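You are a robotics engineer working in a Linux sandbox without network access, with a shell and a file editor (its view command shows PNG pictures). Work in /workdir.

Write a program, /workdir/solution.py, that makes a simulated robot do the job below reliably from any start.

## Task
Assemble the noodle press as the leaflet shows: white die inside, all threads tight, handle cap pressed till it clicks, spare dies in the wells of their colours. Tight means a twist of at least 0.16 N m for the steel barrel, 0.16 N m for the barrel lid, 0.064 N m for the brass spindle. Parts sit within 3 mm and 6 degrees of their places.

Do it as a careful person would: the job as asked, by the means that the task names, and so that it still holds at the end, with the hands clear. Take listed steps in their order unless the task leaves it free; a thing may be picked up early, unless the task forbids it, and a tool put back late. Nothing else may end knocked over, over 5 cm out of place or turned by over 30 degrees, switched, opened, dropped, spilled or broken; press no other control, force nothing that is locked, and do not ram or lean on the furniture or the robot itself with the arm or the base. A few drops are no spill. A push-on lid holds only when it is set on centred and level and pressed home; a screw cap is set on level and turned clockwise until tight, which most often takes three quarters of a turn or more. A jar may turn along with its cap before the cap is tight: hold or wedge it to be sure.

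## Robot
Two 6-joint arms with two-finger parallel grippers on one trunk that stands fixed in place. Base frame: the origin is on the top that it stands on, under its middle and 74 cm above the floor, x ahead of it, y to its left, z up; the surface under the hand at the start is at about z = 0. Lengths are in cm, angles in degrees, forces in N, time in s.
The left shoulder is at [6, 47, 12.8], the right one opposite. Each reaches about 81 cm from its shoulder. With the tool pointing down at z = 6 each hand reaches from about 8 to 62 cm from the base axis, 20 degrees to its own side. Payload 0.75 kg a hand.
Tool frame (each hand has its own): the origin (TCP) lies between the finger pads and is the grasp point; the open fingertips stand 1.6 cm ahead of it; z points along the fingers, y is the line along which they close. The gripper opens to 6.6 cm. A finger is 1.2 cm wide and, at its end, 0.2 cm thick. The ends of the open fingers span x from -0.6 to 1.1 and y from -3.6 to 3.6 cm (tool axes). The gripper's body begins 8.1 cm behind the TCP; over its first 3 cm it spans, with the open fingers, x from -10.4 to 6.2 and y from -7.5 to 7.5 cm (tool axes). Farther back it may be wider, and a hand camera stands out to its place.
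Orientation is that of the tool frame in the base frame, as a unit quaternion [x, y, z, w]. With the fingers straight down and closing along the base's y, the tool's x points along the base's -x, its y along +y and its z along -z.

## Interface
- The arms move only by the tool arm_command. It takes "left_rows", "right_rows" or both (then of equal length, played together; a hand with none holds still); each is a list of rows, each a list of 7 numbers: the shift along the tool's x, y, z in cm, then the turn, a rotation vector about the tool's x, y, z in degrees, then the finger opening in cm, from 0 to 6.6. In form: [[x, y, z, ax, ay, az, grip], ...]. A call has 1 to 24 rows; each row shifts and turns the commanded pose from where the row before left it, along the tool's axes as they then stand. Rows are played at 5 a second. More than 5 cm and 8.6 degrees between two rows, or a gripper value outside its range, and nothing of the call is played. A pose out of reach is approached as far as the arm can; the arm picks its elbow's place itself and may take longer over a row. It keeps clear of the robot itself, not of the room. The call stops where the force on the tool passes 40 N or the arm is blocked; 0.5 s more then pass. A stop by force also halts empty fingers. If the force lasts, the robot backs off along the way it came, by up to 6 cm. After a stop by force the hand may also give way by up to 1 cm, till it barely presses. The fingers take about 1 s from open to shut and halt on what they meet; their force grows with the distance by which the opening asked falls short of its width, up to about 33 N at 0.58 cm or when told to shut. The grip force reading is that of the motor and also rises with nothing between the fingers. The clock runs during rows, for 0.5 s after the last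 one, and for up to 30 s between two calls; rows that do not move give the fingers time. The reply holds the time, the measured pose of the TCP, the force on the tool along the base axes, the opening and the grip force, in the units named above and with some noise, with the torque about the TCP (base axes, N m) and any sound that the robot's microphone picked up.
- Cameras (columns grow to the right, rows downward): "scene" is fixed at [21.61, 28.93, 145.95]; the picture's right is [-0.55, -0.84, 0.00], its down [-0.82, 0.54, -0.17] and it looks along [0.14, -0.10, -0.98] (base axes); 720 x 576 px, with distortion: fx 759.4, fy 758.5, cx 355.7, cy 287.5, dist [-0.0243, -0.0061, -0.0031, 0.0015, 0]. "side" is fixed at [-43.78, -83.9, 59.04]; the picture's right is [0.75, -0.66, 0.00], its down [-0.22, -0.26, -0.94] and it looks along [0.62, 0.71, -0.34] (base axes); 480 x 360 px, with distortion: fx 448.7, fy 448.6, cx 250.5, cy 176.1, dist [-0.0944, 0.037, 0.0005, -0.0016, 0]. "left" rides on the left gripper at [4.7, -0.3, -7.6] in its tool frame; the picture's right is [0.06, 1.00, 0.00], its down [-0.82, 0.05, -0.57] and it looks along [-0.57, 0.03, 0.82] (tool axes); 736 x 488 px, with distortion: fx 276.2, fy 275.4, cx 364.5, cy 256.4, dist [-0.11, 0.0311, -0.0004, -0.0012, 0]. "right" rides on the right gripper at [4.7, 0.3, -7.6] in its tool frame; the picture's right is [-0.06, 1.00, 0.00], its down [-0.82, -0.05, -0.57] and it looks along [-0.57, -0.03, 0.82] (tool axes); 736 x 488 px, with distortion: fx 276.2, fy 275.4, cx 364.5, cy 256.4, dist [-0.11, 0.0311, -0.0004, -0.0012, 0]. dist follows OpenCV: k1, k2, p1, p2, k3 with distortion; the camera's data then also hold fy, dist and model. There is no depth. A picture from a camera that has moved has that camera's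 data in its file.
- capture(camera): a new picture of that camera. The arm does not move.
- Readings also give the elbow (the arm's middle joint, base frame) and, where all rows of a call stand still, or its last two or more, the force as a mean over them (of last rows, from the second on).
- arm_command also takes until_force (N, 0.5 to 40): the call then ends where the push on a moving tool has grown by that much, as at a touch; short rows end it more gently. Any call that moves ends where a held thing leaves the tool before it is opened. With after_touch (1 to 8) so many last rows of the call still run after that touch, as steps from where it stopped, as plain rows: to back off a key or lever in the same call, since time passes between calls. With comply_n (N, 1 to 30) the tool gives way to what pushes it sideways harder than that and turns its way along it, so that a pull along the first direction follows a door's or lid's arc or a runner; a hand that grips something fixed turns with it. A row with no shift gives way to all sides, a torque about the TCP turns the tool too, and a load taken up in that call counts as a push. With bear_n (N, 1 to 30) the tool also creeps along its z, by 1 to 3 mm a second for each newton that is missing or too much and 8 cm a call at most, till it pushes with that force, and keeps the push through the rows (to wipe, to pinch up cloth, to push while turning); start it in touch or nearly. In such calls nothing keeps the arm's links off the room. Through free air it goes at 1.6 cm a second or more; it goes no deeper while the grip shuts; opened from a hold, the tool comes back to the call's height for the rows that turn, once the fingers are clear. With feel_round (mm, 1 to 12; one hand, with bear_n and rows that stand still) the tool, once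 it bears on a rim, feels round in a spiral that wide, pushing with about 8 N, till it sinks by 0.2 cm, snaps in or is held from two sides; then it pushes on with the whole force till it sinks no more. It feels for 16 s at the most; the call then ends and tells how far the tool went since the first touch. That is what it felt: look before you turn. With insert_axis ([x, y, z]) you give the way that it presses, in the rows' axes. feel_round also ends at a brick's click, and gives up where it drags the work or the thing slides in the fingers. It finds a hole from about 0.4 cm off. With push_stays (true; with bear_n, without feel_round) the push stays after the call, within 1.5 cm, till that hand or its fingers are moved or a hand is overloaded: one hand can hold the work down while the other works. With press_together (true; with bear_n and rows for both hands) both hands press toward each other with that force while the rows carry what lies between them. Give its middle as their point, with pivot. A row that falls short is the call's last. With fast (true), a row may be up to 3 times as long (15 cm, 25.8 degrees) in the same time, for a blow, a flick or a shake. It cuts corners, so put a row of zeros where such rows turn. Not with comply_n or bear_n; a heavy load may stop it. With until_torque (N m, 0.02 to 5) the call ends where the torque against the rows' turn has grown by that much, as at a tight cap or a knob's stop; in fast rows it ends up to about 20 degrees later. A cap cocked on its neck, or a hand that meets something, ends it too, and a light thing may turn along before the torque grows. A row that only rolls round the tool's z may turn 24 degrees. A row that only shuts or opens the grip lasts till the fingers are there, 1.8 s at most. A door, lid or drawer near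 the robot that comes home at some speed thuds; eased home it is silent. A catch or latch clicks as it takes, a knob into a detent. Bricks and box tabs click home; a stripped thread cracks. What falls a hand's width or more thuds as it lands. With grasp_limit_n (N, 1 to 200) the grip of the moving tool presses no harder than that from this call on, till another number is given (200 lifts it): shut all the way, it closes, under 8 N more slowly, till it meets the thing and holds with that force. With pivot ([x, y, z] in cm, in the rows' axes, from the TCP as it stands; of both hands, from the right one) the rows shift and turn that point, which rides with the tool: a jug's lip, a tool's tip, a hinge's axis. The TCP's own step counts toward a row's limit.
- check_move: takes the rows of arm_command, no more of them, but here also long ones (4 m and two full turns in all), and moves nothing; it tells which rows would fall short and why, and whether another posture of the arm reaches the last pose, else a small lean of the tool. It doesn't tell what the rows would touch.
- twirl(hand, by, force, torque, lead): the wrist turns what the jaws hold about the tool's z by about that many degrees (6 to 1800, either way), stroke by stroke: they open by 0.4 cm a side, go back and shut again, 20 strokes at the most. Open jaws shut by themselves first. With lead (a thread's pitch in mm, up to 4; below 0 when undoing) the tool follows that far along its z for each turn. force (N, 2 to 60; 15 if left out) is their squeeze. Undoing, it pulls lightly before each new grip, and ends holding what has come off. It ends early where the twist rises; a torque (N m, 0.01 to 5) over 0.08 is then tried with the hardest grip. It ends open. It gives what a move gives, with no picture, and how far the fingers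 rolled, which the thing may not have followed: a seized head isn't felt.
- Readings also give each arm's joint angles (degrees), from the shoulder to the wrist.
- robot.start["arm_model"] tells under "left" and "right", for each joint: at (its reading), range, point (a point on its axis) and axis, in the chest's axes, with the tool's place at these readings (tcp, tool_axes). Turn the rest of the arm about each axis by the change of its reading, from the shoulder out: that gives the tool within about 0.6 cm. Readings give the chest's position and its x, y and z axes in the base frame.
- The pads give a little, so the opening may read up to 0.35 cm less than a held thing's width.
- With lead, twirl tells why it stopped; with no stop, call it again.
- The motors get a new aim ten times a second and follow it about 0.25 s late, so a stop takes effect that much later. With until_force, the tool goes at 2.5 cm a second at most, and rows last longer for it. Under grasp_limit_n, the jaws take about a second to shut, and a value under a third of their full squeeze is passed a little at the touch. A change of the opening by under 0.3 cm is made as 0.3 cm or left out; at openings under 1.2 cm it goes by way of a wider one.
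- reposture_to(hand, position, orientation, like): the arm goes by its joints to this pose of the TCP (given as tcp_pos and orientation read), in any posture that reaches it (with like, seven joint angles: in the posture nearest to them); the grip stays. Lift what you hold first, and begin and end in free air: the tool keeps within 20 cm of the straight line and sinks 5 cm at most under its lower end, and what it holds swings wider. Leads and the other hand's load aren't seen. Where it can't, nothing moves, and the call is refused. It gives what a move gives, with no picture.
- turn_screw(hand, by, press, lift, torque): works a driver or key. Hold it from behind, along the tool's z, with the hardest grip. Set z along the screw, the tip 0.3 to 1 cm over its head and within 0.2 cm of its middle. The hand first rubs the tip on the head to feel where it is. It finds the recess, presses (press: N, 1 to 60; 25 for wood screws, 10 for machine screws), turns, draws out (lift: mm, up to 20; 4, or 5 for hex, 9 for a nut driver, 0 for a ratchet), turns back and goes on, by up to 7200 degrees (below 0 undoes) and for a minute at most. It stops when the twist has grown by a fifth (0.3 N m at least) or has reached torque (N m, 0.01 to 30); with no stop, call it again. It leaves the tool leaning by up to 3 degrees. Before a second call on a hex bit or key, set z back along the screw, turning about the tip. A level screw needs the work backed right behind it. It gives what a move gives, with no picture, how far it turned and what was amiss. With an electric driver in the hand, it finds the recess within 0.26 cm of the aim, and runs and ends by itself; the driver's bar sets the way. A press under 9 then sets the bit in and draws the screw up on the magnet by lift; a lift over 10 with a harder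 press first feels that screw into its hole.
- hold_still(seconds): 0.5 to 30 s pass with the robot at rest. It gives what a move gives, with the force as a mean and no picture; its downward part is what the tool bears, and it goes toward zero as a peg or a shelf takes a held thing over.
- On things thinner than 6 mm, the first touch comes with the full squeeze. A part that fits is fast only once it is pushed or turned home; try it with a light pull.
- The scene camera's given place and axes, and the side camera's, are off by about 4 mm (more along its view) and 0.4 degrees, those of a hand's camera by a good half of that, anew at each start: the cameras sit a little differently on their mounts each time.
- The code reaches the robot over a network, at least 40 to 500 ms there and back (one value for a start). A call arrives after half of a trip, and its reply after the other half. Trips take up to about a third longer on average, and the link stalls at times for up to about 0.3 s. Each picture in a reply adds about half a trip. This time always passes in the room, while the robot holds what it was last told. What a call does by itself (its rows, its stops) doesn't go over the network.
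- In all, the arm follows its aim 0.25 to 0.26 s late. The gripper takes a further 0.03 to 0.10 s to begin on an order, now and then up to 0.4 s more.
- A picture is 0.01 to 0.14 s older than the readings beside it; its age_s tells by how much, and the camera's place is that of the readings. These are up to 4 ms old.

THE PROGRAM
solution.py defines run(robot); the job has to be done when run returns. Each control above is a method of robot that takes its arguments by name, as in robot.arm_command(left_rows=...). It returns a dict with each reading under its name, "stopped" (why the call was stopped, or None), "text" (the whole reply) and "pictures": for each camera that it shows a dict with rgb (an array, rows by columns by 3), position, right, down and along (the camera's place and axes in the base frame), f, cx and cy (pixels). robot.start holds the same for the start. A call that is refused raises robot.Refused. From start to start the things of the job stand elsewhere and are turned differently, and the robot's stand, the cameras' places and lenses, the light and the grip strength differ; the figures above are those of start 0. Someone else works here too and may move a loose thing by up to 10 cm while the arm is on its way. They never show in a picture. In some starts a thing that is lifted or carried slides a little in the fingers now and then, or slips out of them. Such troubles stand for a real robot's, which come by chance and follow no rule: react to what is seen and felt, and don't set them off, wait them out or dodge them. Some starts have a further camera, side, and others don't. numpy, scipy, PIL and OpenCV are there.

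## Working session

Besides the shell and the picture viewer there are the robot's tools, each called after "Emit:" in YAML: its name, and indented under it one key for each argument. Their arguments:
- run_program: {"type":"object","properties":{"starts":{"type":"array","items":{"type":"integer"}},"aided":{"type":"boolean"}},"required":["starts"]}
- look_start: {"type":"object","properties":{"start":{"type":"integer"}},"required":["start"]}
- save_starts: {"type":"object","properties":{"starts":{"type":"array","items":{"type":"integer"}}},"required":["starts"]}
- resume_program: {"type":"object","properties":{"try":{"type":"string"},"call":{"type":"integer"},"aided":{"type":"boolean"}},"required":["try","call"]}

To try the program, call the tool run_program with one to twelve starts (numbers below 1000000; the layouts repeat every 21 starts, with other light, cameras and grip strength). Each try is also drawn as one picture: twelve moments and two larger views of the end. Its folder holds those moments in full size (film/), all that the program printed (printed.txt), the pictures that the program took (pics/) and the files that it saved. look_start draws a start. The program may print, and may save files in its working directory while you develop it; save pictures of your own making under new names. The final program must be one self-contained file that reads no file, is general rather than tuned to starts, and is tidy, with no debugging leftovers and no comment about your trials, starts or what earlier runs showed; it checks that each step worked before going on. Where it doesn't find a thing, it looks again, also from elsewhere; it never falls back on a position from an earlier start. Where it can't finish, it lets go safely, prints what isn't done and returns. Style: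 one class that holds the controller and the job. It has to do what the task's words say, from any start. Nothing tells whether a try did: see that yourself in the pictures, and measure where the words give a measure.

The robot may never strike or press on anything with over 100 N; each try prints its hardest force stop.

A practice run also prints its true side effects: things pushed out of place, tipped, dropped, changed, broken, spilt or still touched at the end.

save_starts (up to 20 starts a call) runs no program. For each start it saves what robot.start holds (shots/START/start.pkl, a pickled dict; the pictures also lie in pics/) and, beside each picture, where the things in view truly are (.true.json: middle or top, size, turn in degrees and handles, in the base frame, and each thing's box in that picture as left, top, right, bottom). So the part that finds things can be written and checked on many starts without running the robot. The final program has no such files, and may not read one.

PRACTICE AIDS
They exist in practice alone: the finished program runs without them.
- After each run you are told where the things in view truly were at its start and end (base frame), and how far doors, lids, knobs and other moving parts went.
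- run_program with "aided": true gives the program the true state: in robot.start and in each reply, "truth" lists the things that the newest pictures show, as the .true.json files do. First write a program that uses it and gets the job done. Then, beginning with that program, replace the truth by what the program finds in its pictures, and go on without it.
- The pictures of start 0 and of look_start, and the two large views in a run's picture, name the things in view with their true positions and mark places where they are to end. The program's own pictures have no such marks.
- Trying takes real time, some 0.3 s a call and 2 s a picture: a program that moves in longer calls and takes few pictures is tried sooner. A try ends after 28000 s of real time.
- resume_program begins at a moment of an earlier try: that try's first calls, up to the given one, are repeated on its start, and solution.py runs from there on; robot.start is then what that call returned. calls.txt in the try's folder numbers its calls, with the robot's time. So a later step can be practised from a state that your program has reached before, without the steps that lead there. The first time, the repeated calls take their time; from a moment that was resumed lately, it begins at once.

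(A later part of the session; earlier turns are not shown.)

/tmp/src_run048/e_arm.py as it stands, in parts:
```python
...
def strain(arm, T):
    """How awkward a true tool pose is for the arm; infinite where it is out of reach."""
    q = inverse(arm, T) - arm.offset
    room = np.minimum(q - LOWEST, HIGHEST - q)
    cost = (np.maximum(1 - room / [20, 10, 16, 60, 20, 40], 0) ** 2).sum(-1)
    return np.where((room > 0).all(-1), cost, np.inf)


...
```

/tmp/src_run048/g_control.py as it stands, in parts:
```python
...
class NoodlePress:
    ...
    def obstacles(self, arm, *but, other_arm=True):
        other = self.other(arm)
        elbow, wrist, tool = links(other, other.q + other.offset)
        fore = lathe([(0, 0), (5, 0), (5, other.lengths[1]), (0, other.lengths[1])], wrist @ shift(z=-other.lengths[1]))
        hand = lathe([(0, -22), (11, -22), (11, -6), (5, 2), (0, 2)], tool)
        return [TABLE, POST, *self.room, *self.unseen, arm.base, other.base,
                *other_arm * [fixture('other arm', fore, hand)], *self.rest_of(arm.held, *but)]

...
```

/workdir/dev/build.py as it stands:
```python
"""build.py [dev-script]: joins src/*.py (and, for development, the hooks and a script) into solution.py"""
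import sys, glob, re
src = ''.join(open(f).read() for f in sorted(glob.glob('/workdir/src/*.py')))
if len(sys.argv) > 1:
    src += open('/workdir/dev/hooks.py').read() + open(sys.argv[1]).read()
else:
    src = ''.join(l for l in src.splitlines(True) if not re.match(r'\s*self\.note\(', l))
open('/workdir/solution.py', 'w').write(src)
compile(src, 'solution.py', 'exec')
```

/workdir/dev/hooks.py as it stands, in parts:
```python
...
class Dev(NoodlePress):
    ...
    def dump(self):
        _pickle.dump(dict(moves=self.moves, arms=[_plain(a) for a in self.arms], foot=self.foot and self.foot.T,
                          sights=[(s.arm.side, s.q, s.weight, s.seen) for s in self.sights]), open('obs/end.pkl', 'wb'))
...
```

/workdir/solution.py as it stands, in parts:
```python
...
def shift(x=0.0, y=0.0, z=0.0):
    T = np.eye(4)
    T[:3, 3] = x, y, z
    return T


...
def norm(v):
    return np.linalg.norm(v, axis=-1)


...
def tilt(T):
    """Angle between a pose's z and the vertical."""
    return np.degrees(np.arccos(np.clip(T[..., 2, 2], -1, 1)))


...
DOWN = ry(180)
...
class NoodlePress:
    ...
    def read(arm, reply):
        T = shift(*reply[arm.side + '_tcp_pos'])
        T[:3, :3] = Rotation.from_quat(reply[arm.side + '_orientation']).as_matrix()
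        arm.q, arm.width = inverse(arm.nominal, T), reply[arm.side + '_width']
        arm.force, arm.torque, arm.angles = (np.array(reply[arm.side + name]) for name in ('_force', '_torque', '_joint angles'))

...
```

```bash
cd /workdir; sed -n 20,281p src/a_geometry.py; cat src/c_vision.py
```

```text
    i, j = (axis + 1) % 3, (axis + 2) % 3
    T = np.tile(np.eye(4), np.shape(a) + (1, 1))
    T[..., i, i] = T[..., j, j] = np.cos(a)
    T[..., j, i], T[..., i, j] = np.sin(a), -np.sin(a)
    return T


def rx(angle):
    return turn(0, angle)


def ry(angle):
    return turn(1, angle)


def rz(angle):
    return turn(2, angle)


def shift(x=0.0, y=0.0, z=0.0):
    T = np.eye(4)
    T[:3, 3] = x, y, z
    return T


def nudge(step):
    """Pose of a shift and a rotation vector."""
    T = shift(*step[:3])
    T[:3, :3] = cv2.Rodrigues(np.radians(np.array(step[3:], float)))[0]
    return T


def step_of(T):
    """Shift and rotation vector of a pose."""
    return np.concatenate([T[..., :3, 3], Rotation.from_matrix(T[..., :3, :3]).as_rotvec(degrees=True)], -1)


def inv(T):
    return np.linalg.inv(T)


def apply(T, points):
    return np.asarray(points, float) @ np.swapaxes(T[..., :3, :3], -1, -2) + (
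        T[..., None, :3, 3] if np.ndim(points) > 1 else T[..., :3, 3])


def norm(v):
    return np.linalg.norm(v, axis=-1)


def unit(v):
    return v / (norm(v)[..., None] + 1e-12)


def wrap(angle, period=360):
    return (angle + period / 2) % period - period / 2


def heading(v):
    return np.degrees(np.arctan2(v[..., 1], v[..., 0]))


def tilt(T):
    """Angle between a pose's z and the vertical."""
    return np.degrees(np.arccos(np.clip(T[..., 2, 2], -1, 1)))


def about(point, T):
    """The motion T, carried out about a point with the base's axes."""
    return shift(*point) @ T @ shift(*-np.asarray(point))


def between(A, B, share):
    """Pose that far along the straight way from A to B."""
    return A @ nudge(share * step_of(inv(A) @ B))


DOWN = ry(180)


# ---------------------------------------------------------------- solids

def lathe(outline, at=np.eye(4), mute=()):
    """Solid of revolution; its (r, z) outline runs counter-clockwise.  Muted corners show no edge."""
    a = np.array(outline, float)
    b = np.roll(a, -1, 0)
    along = unit(b - a)
    normal = np.stack([along[:, 1], -along[:, 0]], 1)
    shown = a[:, 0] > 0
    shown[list(mute)] = False
    middle = (a[:, 1].min() + a[:, 1].max()) / 2
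    return Record(at=at, back=inv(at), a=a, b=b, normal=normal, shown=shown, real=a[:, 0] + b[:, 0] > 0,
                  sharp=(normal * np.roll(normal, 1, 0)).sum(1) < 0.9, centre=np.array([0, 0, middle]),
                  radius=np.hypot(a[:, 0], a[:, 1] - middle).max(),
                  edges=lathe_edges, hides=lathe_hides, gap=lathe_gap, corners=lathe_corners)


def lathe_edges(s, eye, step):
    points, ways, outs = [np.zeros((0, 3))], [np.zeros((0, 3))], [np.zeros((0, 3))]
    for i in np.flatnonzero(s.shown):
        r, z = s.a[i]
        count = int(np.clip(2 * np.pi * r / step, 10, 120))
        angle = (np.arange(count) + 0.37 * i) * 2 * np.pi / count
        c, n, one = np.cos(angle), np.sin(angle), np.ones(count)
        to_eye = np.stack([eye[0] * c + eye[1] * n - r, (eye[2] - z) * one], 1)
        before, after = to_eye @ s.normal[i - 1] > 0, to_eye @ s.normal[i] > 0
        keep = before | after if s.sharp[i] else before != after
        out = unit(s.normal[i - 1] + s.normal[i])
        points.append(np.stack([r * c, r * n, z * one], 1)[keep])
        ways.append(np.stack([-n, c, 0 * one], 1)[keep])
        outs.append(np.stack([out[0] * c, out[0] * n, out[1] * one], 1)[keep])
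    for a, b, out in zip(s.a, s.b, s.normal):
        count = int(norm(b - a) / step + 0.7)
        if out[0] < 0.05 or not count:
            continue
        c = (a[0] - out[1] * (eye[2] - a[1]) / out[0]) / (norm(eye[:2]) + 1e-9)
        for side in (-1, 1) if abs(c) < 1 else ():
            angle = np.arctan2(eye[1], eye[0]) + side * np.arccos(c)
            plane = np.array([[np.cos(angle), np.sin(angle), 0], [0, 0, 1]])
            points.append((a + np.outer((np.arange(count) + 0.5) / count, b - a)) @ plane)
            ways.append(np.tile(unit(b - a) @ plane, (count, 1)))
            outs.append(np.tile(out @ plane, (count, 1)))
    return np.vstack(points), np.vstack(ways), np.vstack(outs)


def lathe_hides(s, points, eye):
    (x, y, z), (dx, dy, dz) = points.T[:, :, None], (eye - points).T[:, :, None]
    a, b = s.a[s.real], s.b[s.real]
    flat = np.abs(a[:, 1] - b[:, 1]) < 1e-6
    with np.errstate(all='ignore'):
        t = (a[flat, 1] - z) / dz
        r = np.hypot(x + t * dx, y + t * dy)
        hit = ((t > 0) & (t < 1) & ((r - a[flat, 0]) * (r - b[flat, 0]) <= 0)).any(1)
        a, b = a[~flat], b[~flat]
        slope = (b[:, 0] - a[:, 0]) / (b[:, 1] - a[:, 1])
        r, dr = a[:, 0] + slope * (z - a[:, 1]), slope * dz
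        square, linear = dx * dx + dy * dy - dr * dr, x * dx + y * dy - r * dr
        root = np.sqrt(linear ** 2 - square * (x * x + y * y - r * r))
        for t in ((-linear - root) / square, (-linear + root) / square):
            hit |= ((t > 0) & (t < 1) & ((z + t * dz - a[:, 1]) * (z + t * dz - b[:, 1]) <= 0)).any(1)
    return hit


def lathe_gap(s, points):
    a, way = s.a[s.real], (s.b - s.a)[s.real]
    d = np.stack([norm(points[:, :2]), points[:, 2]], 1)[:, None] - a
    gap = norm(d - np.clip((d * way).sum(2) / (way * way).sum(1), 0, 1)[..., None] * way).min(1)
    crossed = ((d[..., 1] < 0) != (d[..., 1] < way[:, 1])) & (
        (d[..., 0] * way[:, 1] - d[..., 1] * way[:, 0]) * way[:, 1] < 0)
    return np.where(crossed.sum(1) % 2, -gap, gap)


def lathe_corners(s):
    rings = [apply(rz(np.arange(0, 360, 45 if r < 1.4 else 18)), [r, 0, z]) for r, z in s.a if r > 0]
    return np.vstack(rings)


def prism(polygon, low, high, at=np.eye(4), mute=(), floor=True):
    """Convex prism over a counter-clockwise polygon.  Muted sides show no edge."""
    a = np.array(polygon, float)
    b = np.roll(a, -1, 0)
    along = unit(b - a)
    normal = np.stack([along[:, 1], -along[:, 0], 0 * along[:, 0]], 1)
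    shown = np.ones(len(a), bool)
    shown[list(mute)] = False
    return Record(at=at, back=inv(at), a=a, b=b, z=(low, high), shown=shown, floor=floor,
                  planes=np.vstack([normal, [[0, 0, -1], [0, 0, 1]]]),
                  offsets=np.r_[(normal[:, :2] * a).sum(1), -low, high],
                  centre=np.r_[a.mean(0), (low + high) / 2],
                  radius=np.hypot(norm(a - a.mean(0)).max(), (high - low) / 2),
                  edges=prism_edges, hides=prism_hides, gap=prism_gap, corners=prism_corners)


def prism_edges(s, eye, step):
    front = s.planes @ eye > s.offsets
    lines = []
    for i in np.flatnonzero(s.shown):
        for cap in (-2, -1) if s.floor else (-1,):
            if front[i] or front[cap]:
                lines.append((np.r_[s.a[i], s.z[cap]], np.r_[s.b[i], s.z[cap]], s.planes[i] + s.planes[cap]))
        j = (i - 1) % len(s.a)
        if s.shown[j] and (front[i] != front[j] or front[i] and s.planes[i] @ s.planes[j] < 0.7):
            lines.append((np.r_[s.a[i], s.z[0]], np.r_[s.a[i], s.z[1]], s.planes[i] + s.planes[j]))
    a, b, out = np.reshape(lines, (-1, 3, 3)).transpose(1, 0, 2)
    counts = (norm(b - a) / step + 0.6).astype(int)
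    line = np.repeat(np.arange(len(a)), counts)
    share = (np.arange(len(line)) - (np.cumsum(counts) - counts)[line] + 0.5) / counts[line]
    return a[line] + share[:, None] * (b - a)[line], unit(b - a)[line], unit(out)[line]


def prism_hides(s, points, eye):
    gap, rate = s.offsets - points @ s.planes.T, (eye - points) @ s.planes.T
    t = gap / np.where(np.abs(rate) < 1e-9, 1e-9, rate)
    return np.where(rate < -1e-9, t, 0).max(1, initial=0) < np.where(rate >= -1e-9, t, 1).min(1, initial=1)


def prism_gap(s, points):
    return (points @ s.planes.T - s.offsets).max(1)


def prism_corners(s):
    return np.array([np.r_[corner, z] for corner in s.a for z in s.z])


def rectangle(x0, x1, y0, y1, radius=0):
    corners = (x1 - radius, y1 - radius), (x0 + radius, y1 - radius), (x0 + radius, y0 + radius), (x1 - radius, y0 + radius)
    return [(x + radius * np.cos(a), y + radius * np.sin(a)) for k, (x, y) in enumerate(corners)
            for a in np.radians(90 * k + np.linspace(0, 90, 5 if radius else 1))]


def hexagon(radius):
    return [(radius * np.cos(a), radius * np.sin(a)) for a in np.radians(np.arange(30, 390, 60))]


def posed(thing, T):
    """The thing as it would be at the pose T."""
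    return Record(**{**vars(thing), 'T': T})


def corners(thing):
    """Points on a thing's corners and rims, in its own frame."""
    return np.vstack([apply(s.at, s.corners(s)) for s in thing.shape])


def gaps(things, points, far=4.0):
    """Distance of each point from the nearest of the things, up to far."""
    flat = points.reshape(-1, 3)
    gap = np.full(len(flat), float(far))
    for thing in things:
        for s in thing.shape:
            centre = apply(thing.T @ s.at, s.centre)
            near = np.flatnonzero(((flat - centre) ** 2).sum(1) < (s.radius + far) ** 2)
            if len(near):
                gap[near] = np.minimum(gap[near], s.gap(s, apply(s.back @ inv(thing.T), flat[near])))
    return gap.reshape(points.shape[:-1])


def hidden(things, points, eye):
    """Which points lie behind any of the things, as seen from eye."""
    out = np.zeros(len(points), bool)
    way = eye - points
    length = (way * way).sum(1)
    for thing in things:
        for s in thing.shape:
            to_centre = apply(thing.T @ s.at, s.centre) - points
            share = np.clip((to_centre * way).sum(1) / length, 0, 1)
            near = np.flatnonzero((norm(share[:, None] * way - to_centre) < s.radius) & ~out)
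            if len(near):
                back = s.back @ inv(thing.T)
                out[near] = s.hides(s, apply(back, points[near]), apply(back, eye))
    return out


def edges(thing, eye, step):
    """Points on the edges of a thing that face eye, their directions, and points just off the surface."""
    found = []
    for s in thing.shape:
        T = thing.T @ s.at
        points, ways, outs = s.edges(s, apply(inv(T), eye), step)
        points = apply(T, points)
        found.append((points, ways @ T[:3, :3].T, points + 0.02 * outs @ T[:3, :3].T + 0.05 * unit(eye - points)))
    return [np.vstack(column) for column in zip(*found)]


# ---------------------------------------------------------------- pictures

def make_view(picture):
    u, _, vt = np.linalg.svd(np.array([picture['right'], picture['down'], picture['along']], float).T)
    T = shift(*picture['position'])
    T[:3, :3] = u @ vt
    image = cv2.GaussianBlur(picture['rgb'].astype(np.float32), (0, 0), 0.6)
    return Record(T=T, image=image, free=np.ones(image.shape[:2], np.uint8),
                  focal=np.array([picture['f'], picture.get('fy', picture['f'])]),
                  centre=np.array([picture['cx'], picture['cy']]),
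                  lens=np.array(picture.get('dist', np.zeros(5)), float))


def pixels(view, points):
    """Where points of the base frame show in a view."""
    local = apply(inv(view.T), points)
    depth = np.maximum(local[..., 2], 1e-3)
    x, y = local[..., 0] / depth, local[..., 1] / depth
    k1, k2, p1, p2, k3 = view.lens
    r2 = np.minimum(x * x + y * y, 9)
    gain = 1 + r2 * (k1 + r2 * (k2 + r2 * k3))
    return np.stack([x * gain + 2 * p1 * x * y + p2 * (r2 + 2 * x * x),
                     y * gain + p1 * (r2 + 2 * y * y) + 2 * p2 * x * y], -1) * view.focal + view.centre


def shown(view, uv):
    """Which pixels lie in the picture and off the fingers."""
    size = np.array(view.free.shape[::-1])
    at = np.clip(uv, 0, size - 1).round().astype(int)
    return ((uv > 3) & (uv < size - 4)).all(-1) & (view.free[at[..., 1], at[..., 0]] > 0)


def worth(view, points, tall=4):
    """How well a view shows things that stand at these points: 1 from near and above, 0 not at all."""
    way = view.T[:3, 3] - points
    near = np.clip((48 - norm(way)) / 18, 0, 1)
    steep = np.clip((unit(way)[..., 2] - 0.55) / 0.25, 0, 1)
    return near * steep * shown(view, pixels(view, points)) * shown(view, pixels(view, points + [0, 0, tall]))


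def sample(image, uv):
    return cv2.remap(image, np.clip(uv, -1e4, 1e4).astype(np.float32), None, cv2.INTER_CUBIC,
                     borderMode=cv2.BORDER_REPLICATE)


def outline(view, things, hiders=(), spacing=4):
    """The edge points of things that a view shows, with their pixels and the edges' normals there."""
    eye = view.T[:3, 3]
    found = [edges(t, eye, spacing * norm(t.T[:3, 3] - eye) / view.focal[0]) for t in things]
    points, ways, off = (np.vstack(column) for column in zip(*found))
    uv = pixels(view, points)
    keep = shown(view, uv)
    keep[keep] = ~hidden([*things, *hiders], off[keep], eye)
    along = unit(pixels(view, points[keep] + 0.01 * ways[keep]) - uv[keep])
    return points[keep], uv[keep], np.stack([-along[:, 1], along[:, 0]], 1)


def edge_peaks(view, uv, normals, reach):
    """Offsets and strengths of the clearest picture edges along each normal."""
    offsets = np.arange(-reach - 1, reach + 1.1, 0.5)
    line = uv[:, None] + offsets[:, None] * normals[:, None]
    side = (normals[:, ::-1] * [1.2, -1.2])[:, None]
    left, middle, right = (sample(view.image, line + k * side) for k in (-1, 0, 1))
    mean = (left + middle + right) / 3
    across = np.sqrt(((mean[:, 2:] - mean[:, :-2]) ** 2).mean(2))
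    along = np.sqrt(((right - left)[:, 2:-2] ** 2).mean(2)) / 2.4
    a, b, c = across[:, :-2], across[:, 1:-1], across[:, 2:]
    peak = (b > a) & (b >= c)
    where = np.where(peak, offsets[2:-2] + 0.25 * (a - c) / np.minimum(a - 2 * b + c, -1e-6), 0)
    contrast = np.maximum(b - 1.5 * along, 0) / (2 + 0.03 * mean[:, 2:-2].mean(2))
    strength = peak * contrast ** 2 / (1 + contrast ** 2) * (1 + 0.15 * np.log1p(contrast))
    best = np.argsort(-strength, 1)[:, :4]
    return np.take_along_axis(where, best, 1), np.take_along_axis(strength, best, 1)


def match(where, strength, expected, blur):
    """For each model edge, the offset of the picture edge near it and the trust in that."""
    weight = strength * np.exp(-0.5 * ((where - expected[:, None]) / blur) ** 2)
    total = weight.sum(1)
    return (weight * where).sum(1) / (total + 1e-9), total / (total + 0.15)


def fit(things, views, frame, spread, hiders=(), blurs=(4, 2.5, 1.5, 1, 0.7), start=np.zeros(6)):
    """Moves things as one till their edges lie on those of the views.

    spread tells how far they may be off, as a shift and a turn in frame.  The result holds the
    motion, the share of edges that were matched, their count and the fit's information matrix.
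    """
    prior = np.diag(1 / np.array(spread, float) ** 2)
    step, axes = np.array(start, float), frame[:3, :3]
    for blur in blurs:
        motion = frame @ nudge(step) @ inv(frame)
        moved = [posed(t, motion @ t.T) for t in things]
        rows = []
        for view in views:
            points, uv, normals = outline(view, moved, hiders)
            if len(points):
                slope = np.stack([((pixels(view, points + 1e-3 * a) - uv) * normals).sum(1) for a in axes.T], 1) / 1e-3
                lever = apply(inv(frame), points) - step[:3]
                rows.append((np.hstack([slope, np.radians(np.cross(lever, slope))]),
                             *edge_peaks(view, uv, normals, int(2.5 * blur + 1))))
        if not rows:
            return Record(motion=np.eye(4), step=step, score=0, count=0, information=prior)
        slopes, where, strength = (np.vstack(column) for column in zip(*rows))
        change = np.zeros(6)
        for _ in range(6):
            offset, trust = match(where, strength, slopes @ change, blur)
            weighted = slopes.T * trust / (2 * blur) ** 2
            change = np.linalg.solve(weighted @ slopes + prior, weighted @ offset - prior @ step)
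        step = step + change
    trust = match(where, strength, slopes @ change, 0.8)[1]
    return Record(motion=frame @ nudge(step) @ inv(frame), step=step, score=trust.mean(), count=len(trust),
                  information=weighted @ slopes + prior)


def edge_field(image):
    """Per pixel, the direction of the edge through it (doubled, as a vector) times its clearness."""
    gx, gy = (cv2.Sobel(image, cv2.CV_32F, *order, scale=0.125) for order in ((1, 0), (0, 1)))
    field = np.stack([(gx * gx - gy * gy).mean(2), (2 * gx * gy).mean(2)], -1)
    return field / ((gx * gx + gy * gy).mean(2) + (2 + 0.03 * image.mean(2)) ** 2)[..., None]


def aim_view(view, things, reach):
    """Turns a view whose direction is up to reach pixels off, so that it meets the things' edges."""
    field = cv2.GaussianBlur(edge_field(view.image) * view.free[..., None], (0, 0), 2)
    field = np.pad(field, ((reach, reach), (reach, reach), (0, 0)))
    best = -np.inf
    for roll in np.arange(-8, 8.1, 2):
        _, uv, normals = outline(posed(view, view.T @ rz(roll)), things, spacing=6)
        votes = np.zeros((2 * reach + 1, 2 * reach + 1), np.float32)
        for (u, v), (c, s) in zip(uv.round().astype(int), normals):
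            votes += field[v:v + 2 * reach + 1, u:u + 2 * reach + 1] @ np.float32([c * c - s * s, 2 * c * s])
        if len(uv) and votes.max() > best:
            best, seen = votes.max(), (roll, uv.mean(0), np.unravel_index(votes.argmax(), votes.shape))
    if best > -np.inf:
        roll, middle, (v, u) = seen
        was, now = (unit(np.r_[(p - view.centre) / view.focal, 1]) for p in (middle, middle + [u - reach, v - reach]))
        view.T = view.T @ rz(roll) @ nudge(np.r_[0, 0, 0, np.degrees(np.cross(now, was))])


def largest_patch(mask):
    """The convex hull of the largest patch in a mask."""
    mask = cv2.morphologyEx(np.uint8(mask), cv2.MORPH_OPEN, np.ones((3, 3)))
    hull = np.zeros_like(mask)
    patches = cv2.findContours(mask, cv2.RETR_EXTERNAL, cv2.CHAIN_APPROX_SIMPLE)[0]
    if patches:
        cv2.fillConvexPoly(hull, cv2.convexHull(max(patches, key=cv2.contourArea)), 1)
    return hull > 0
```

```bash
cd /workdir; sed -i 's/        elbow, wrist, tool = links(other, other.q + other.offset)/        _, wrist, tool = links(other, other.q + other.offset)/' src/g_control.py; awk 'length>130 && !/self.note/ {print FILENAME": "FNR": "$0}' src/*.py
```

```text
src/d_search.py: 156:     values = np.array([(worth(view, point[None]) + worth(view, point[None], 0))[0] / norm(view.T[:3, 3] - point) for view in views])
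src/e_arm.py: 67:         low, high, thick = (np.interp(-z, [-TIPS, 5.5], FINGER[rows, axis]) for rows, axis in (([0, 4], 0), ([1, 5], 0), ([2, 6], 1)))
src/h_job.py: 18:             cost[tried] = strain(arm, tools) + strain(arm, shift(z=above) @ tools) + (tilt(tools @ DOWN) / 60) ** 2 + grip.cost / 2
src/h_job.py: 157:                 fits += [fit([part], [view], tool @ shift(z=1), np.array([0.2, 0.05, 0.15, 1, 4, 1.5]) * (1 + abs(pitch) / 15), hiders,
src/h_job.py: 374:         fits = {z: self.refit(part, shift(z=z) @ self.seat(part), views, (0.3, 0.3, 0.3, 5, 5, 3)) for z in (0, higher / 2, higher)}
src/h_job.py: 380:         return found.score > 0.47 and found.count > 35 and norm(found.step[:2]) < 0.25 and -0.3 < rise < higher + 0.22 and lean < 4.5
```

```bash
cd /workdir; python3 dev/build.py; cp solution.py /tmp/before.py; python3 - <<'E'
def sub(f,a,b):
    s=open(f).read(); assert s.count(a)==1,(a,s.count(a)); open(f,'w').write(s.replace(a,b))
sub('src/d_search.py',"norm(view.T[:3, 3] - point) for view in views])","norm(view.T[:3, 3] - point)\n                       for view in views])")
sub('src/e_arm.py',"FINGER[rows, axis]) for rows","FINGER[rows, axis])\n                            for rows")
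sub('src/h_job.py',"cost[tried] = strain(arm, tools) + strain(arm, shift(z=above) @ tools) + (tilt(tools @ DOWN) / 60) ** 2 + grip.cost / 2",
 "cost[tried] = (strain(arm, tools) + strain(arm, shift(z=above) @ tools)\n                           + (tilt(tools @ DOWN) / 60) ** 2 + grip.cost / 2)")
sub('src/h_job.py',"(1 + abs(pitch) / 15), hiders,\n                             (4,","(1 + abs(pitch) / 15),\n                             hiders, (4,")
sub('src/h_job.py',"(0.3, 0.3, 0.3, 5, 5, 3)) for z in (0, higher","(0.3, 0.3, 0.3, 5, 5, 3))\n                for z in (0, higher")
sub('src/h_job.py',"return found.score > 0.47 and found.count > 35 and norm(found.step[:2]) < 0.25 and -0.3 < rise < higher + 0.22 and lean < 4.5",
 "return (found.score > 0.47 and found.count > 35\n                and norm(found.step[:2]) < 0.25 and -0.3 < rise < higher + 0.22 and lean < 4.5)")
E
python3 dev/build.py; python3 -c "
import ast
print(ast.dump(ast.parse(open('/tmp/before.py').read()))==ast.dump(ast.parse(open('solution.py').read())))"; awk 'length>130' solution.py | wc -l; tail -22 solution.py; md5sum solution.py; rm -rf /tmp/src_run050; cp -r src /tmp/src_run050; cp solution.py /workdir/out/final_run050.py
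```

```text
True
0
                if not self.parts[0].set_on:
                    self.clear_the_way()
                self.mount(next(part for part in self.parts if not part.done))
            except Failure as trouble:
                troubles, in_trouble = troubles + 1, True
                print('Trouble: %s.' % trouble)
                if troubles > (30 if self.has_bearings else 2) or self.at_hand.tries > 7:
                    raise

    def assemble(self):
        """Does the job, takes the hands clear whatever has gone wrong, and tells what isn't done."""
        for stage in (self.work, self.free_hands, self.withdraw):
            try:
                stage()
            except Exception as trouble:
                print('Giving up: %s.' % trouble)
        undone = [part.name for part in self.parts if not part.done]
        print('Not done: %s.' % ', '.join(undone) if undone else 'The press is assembled.')


def run(robot):
    NoodlePress(robot).assemble()
f3abd5fbf7a6cdbde0827f2f9154d1e2  solution.py
```

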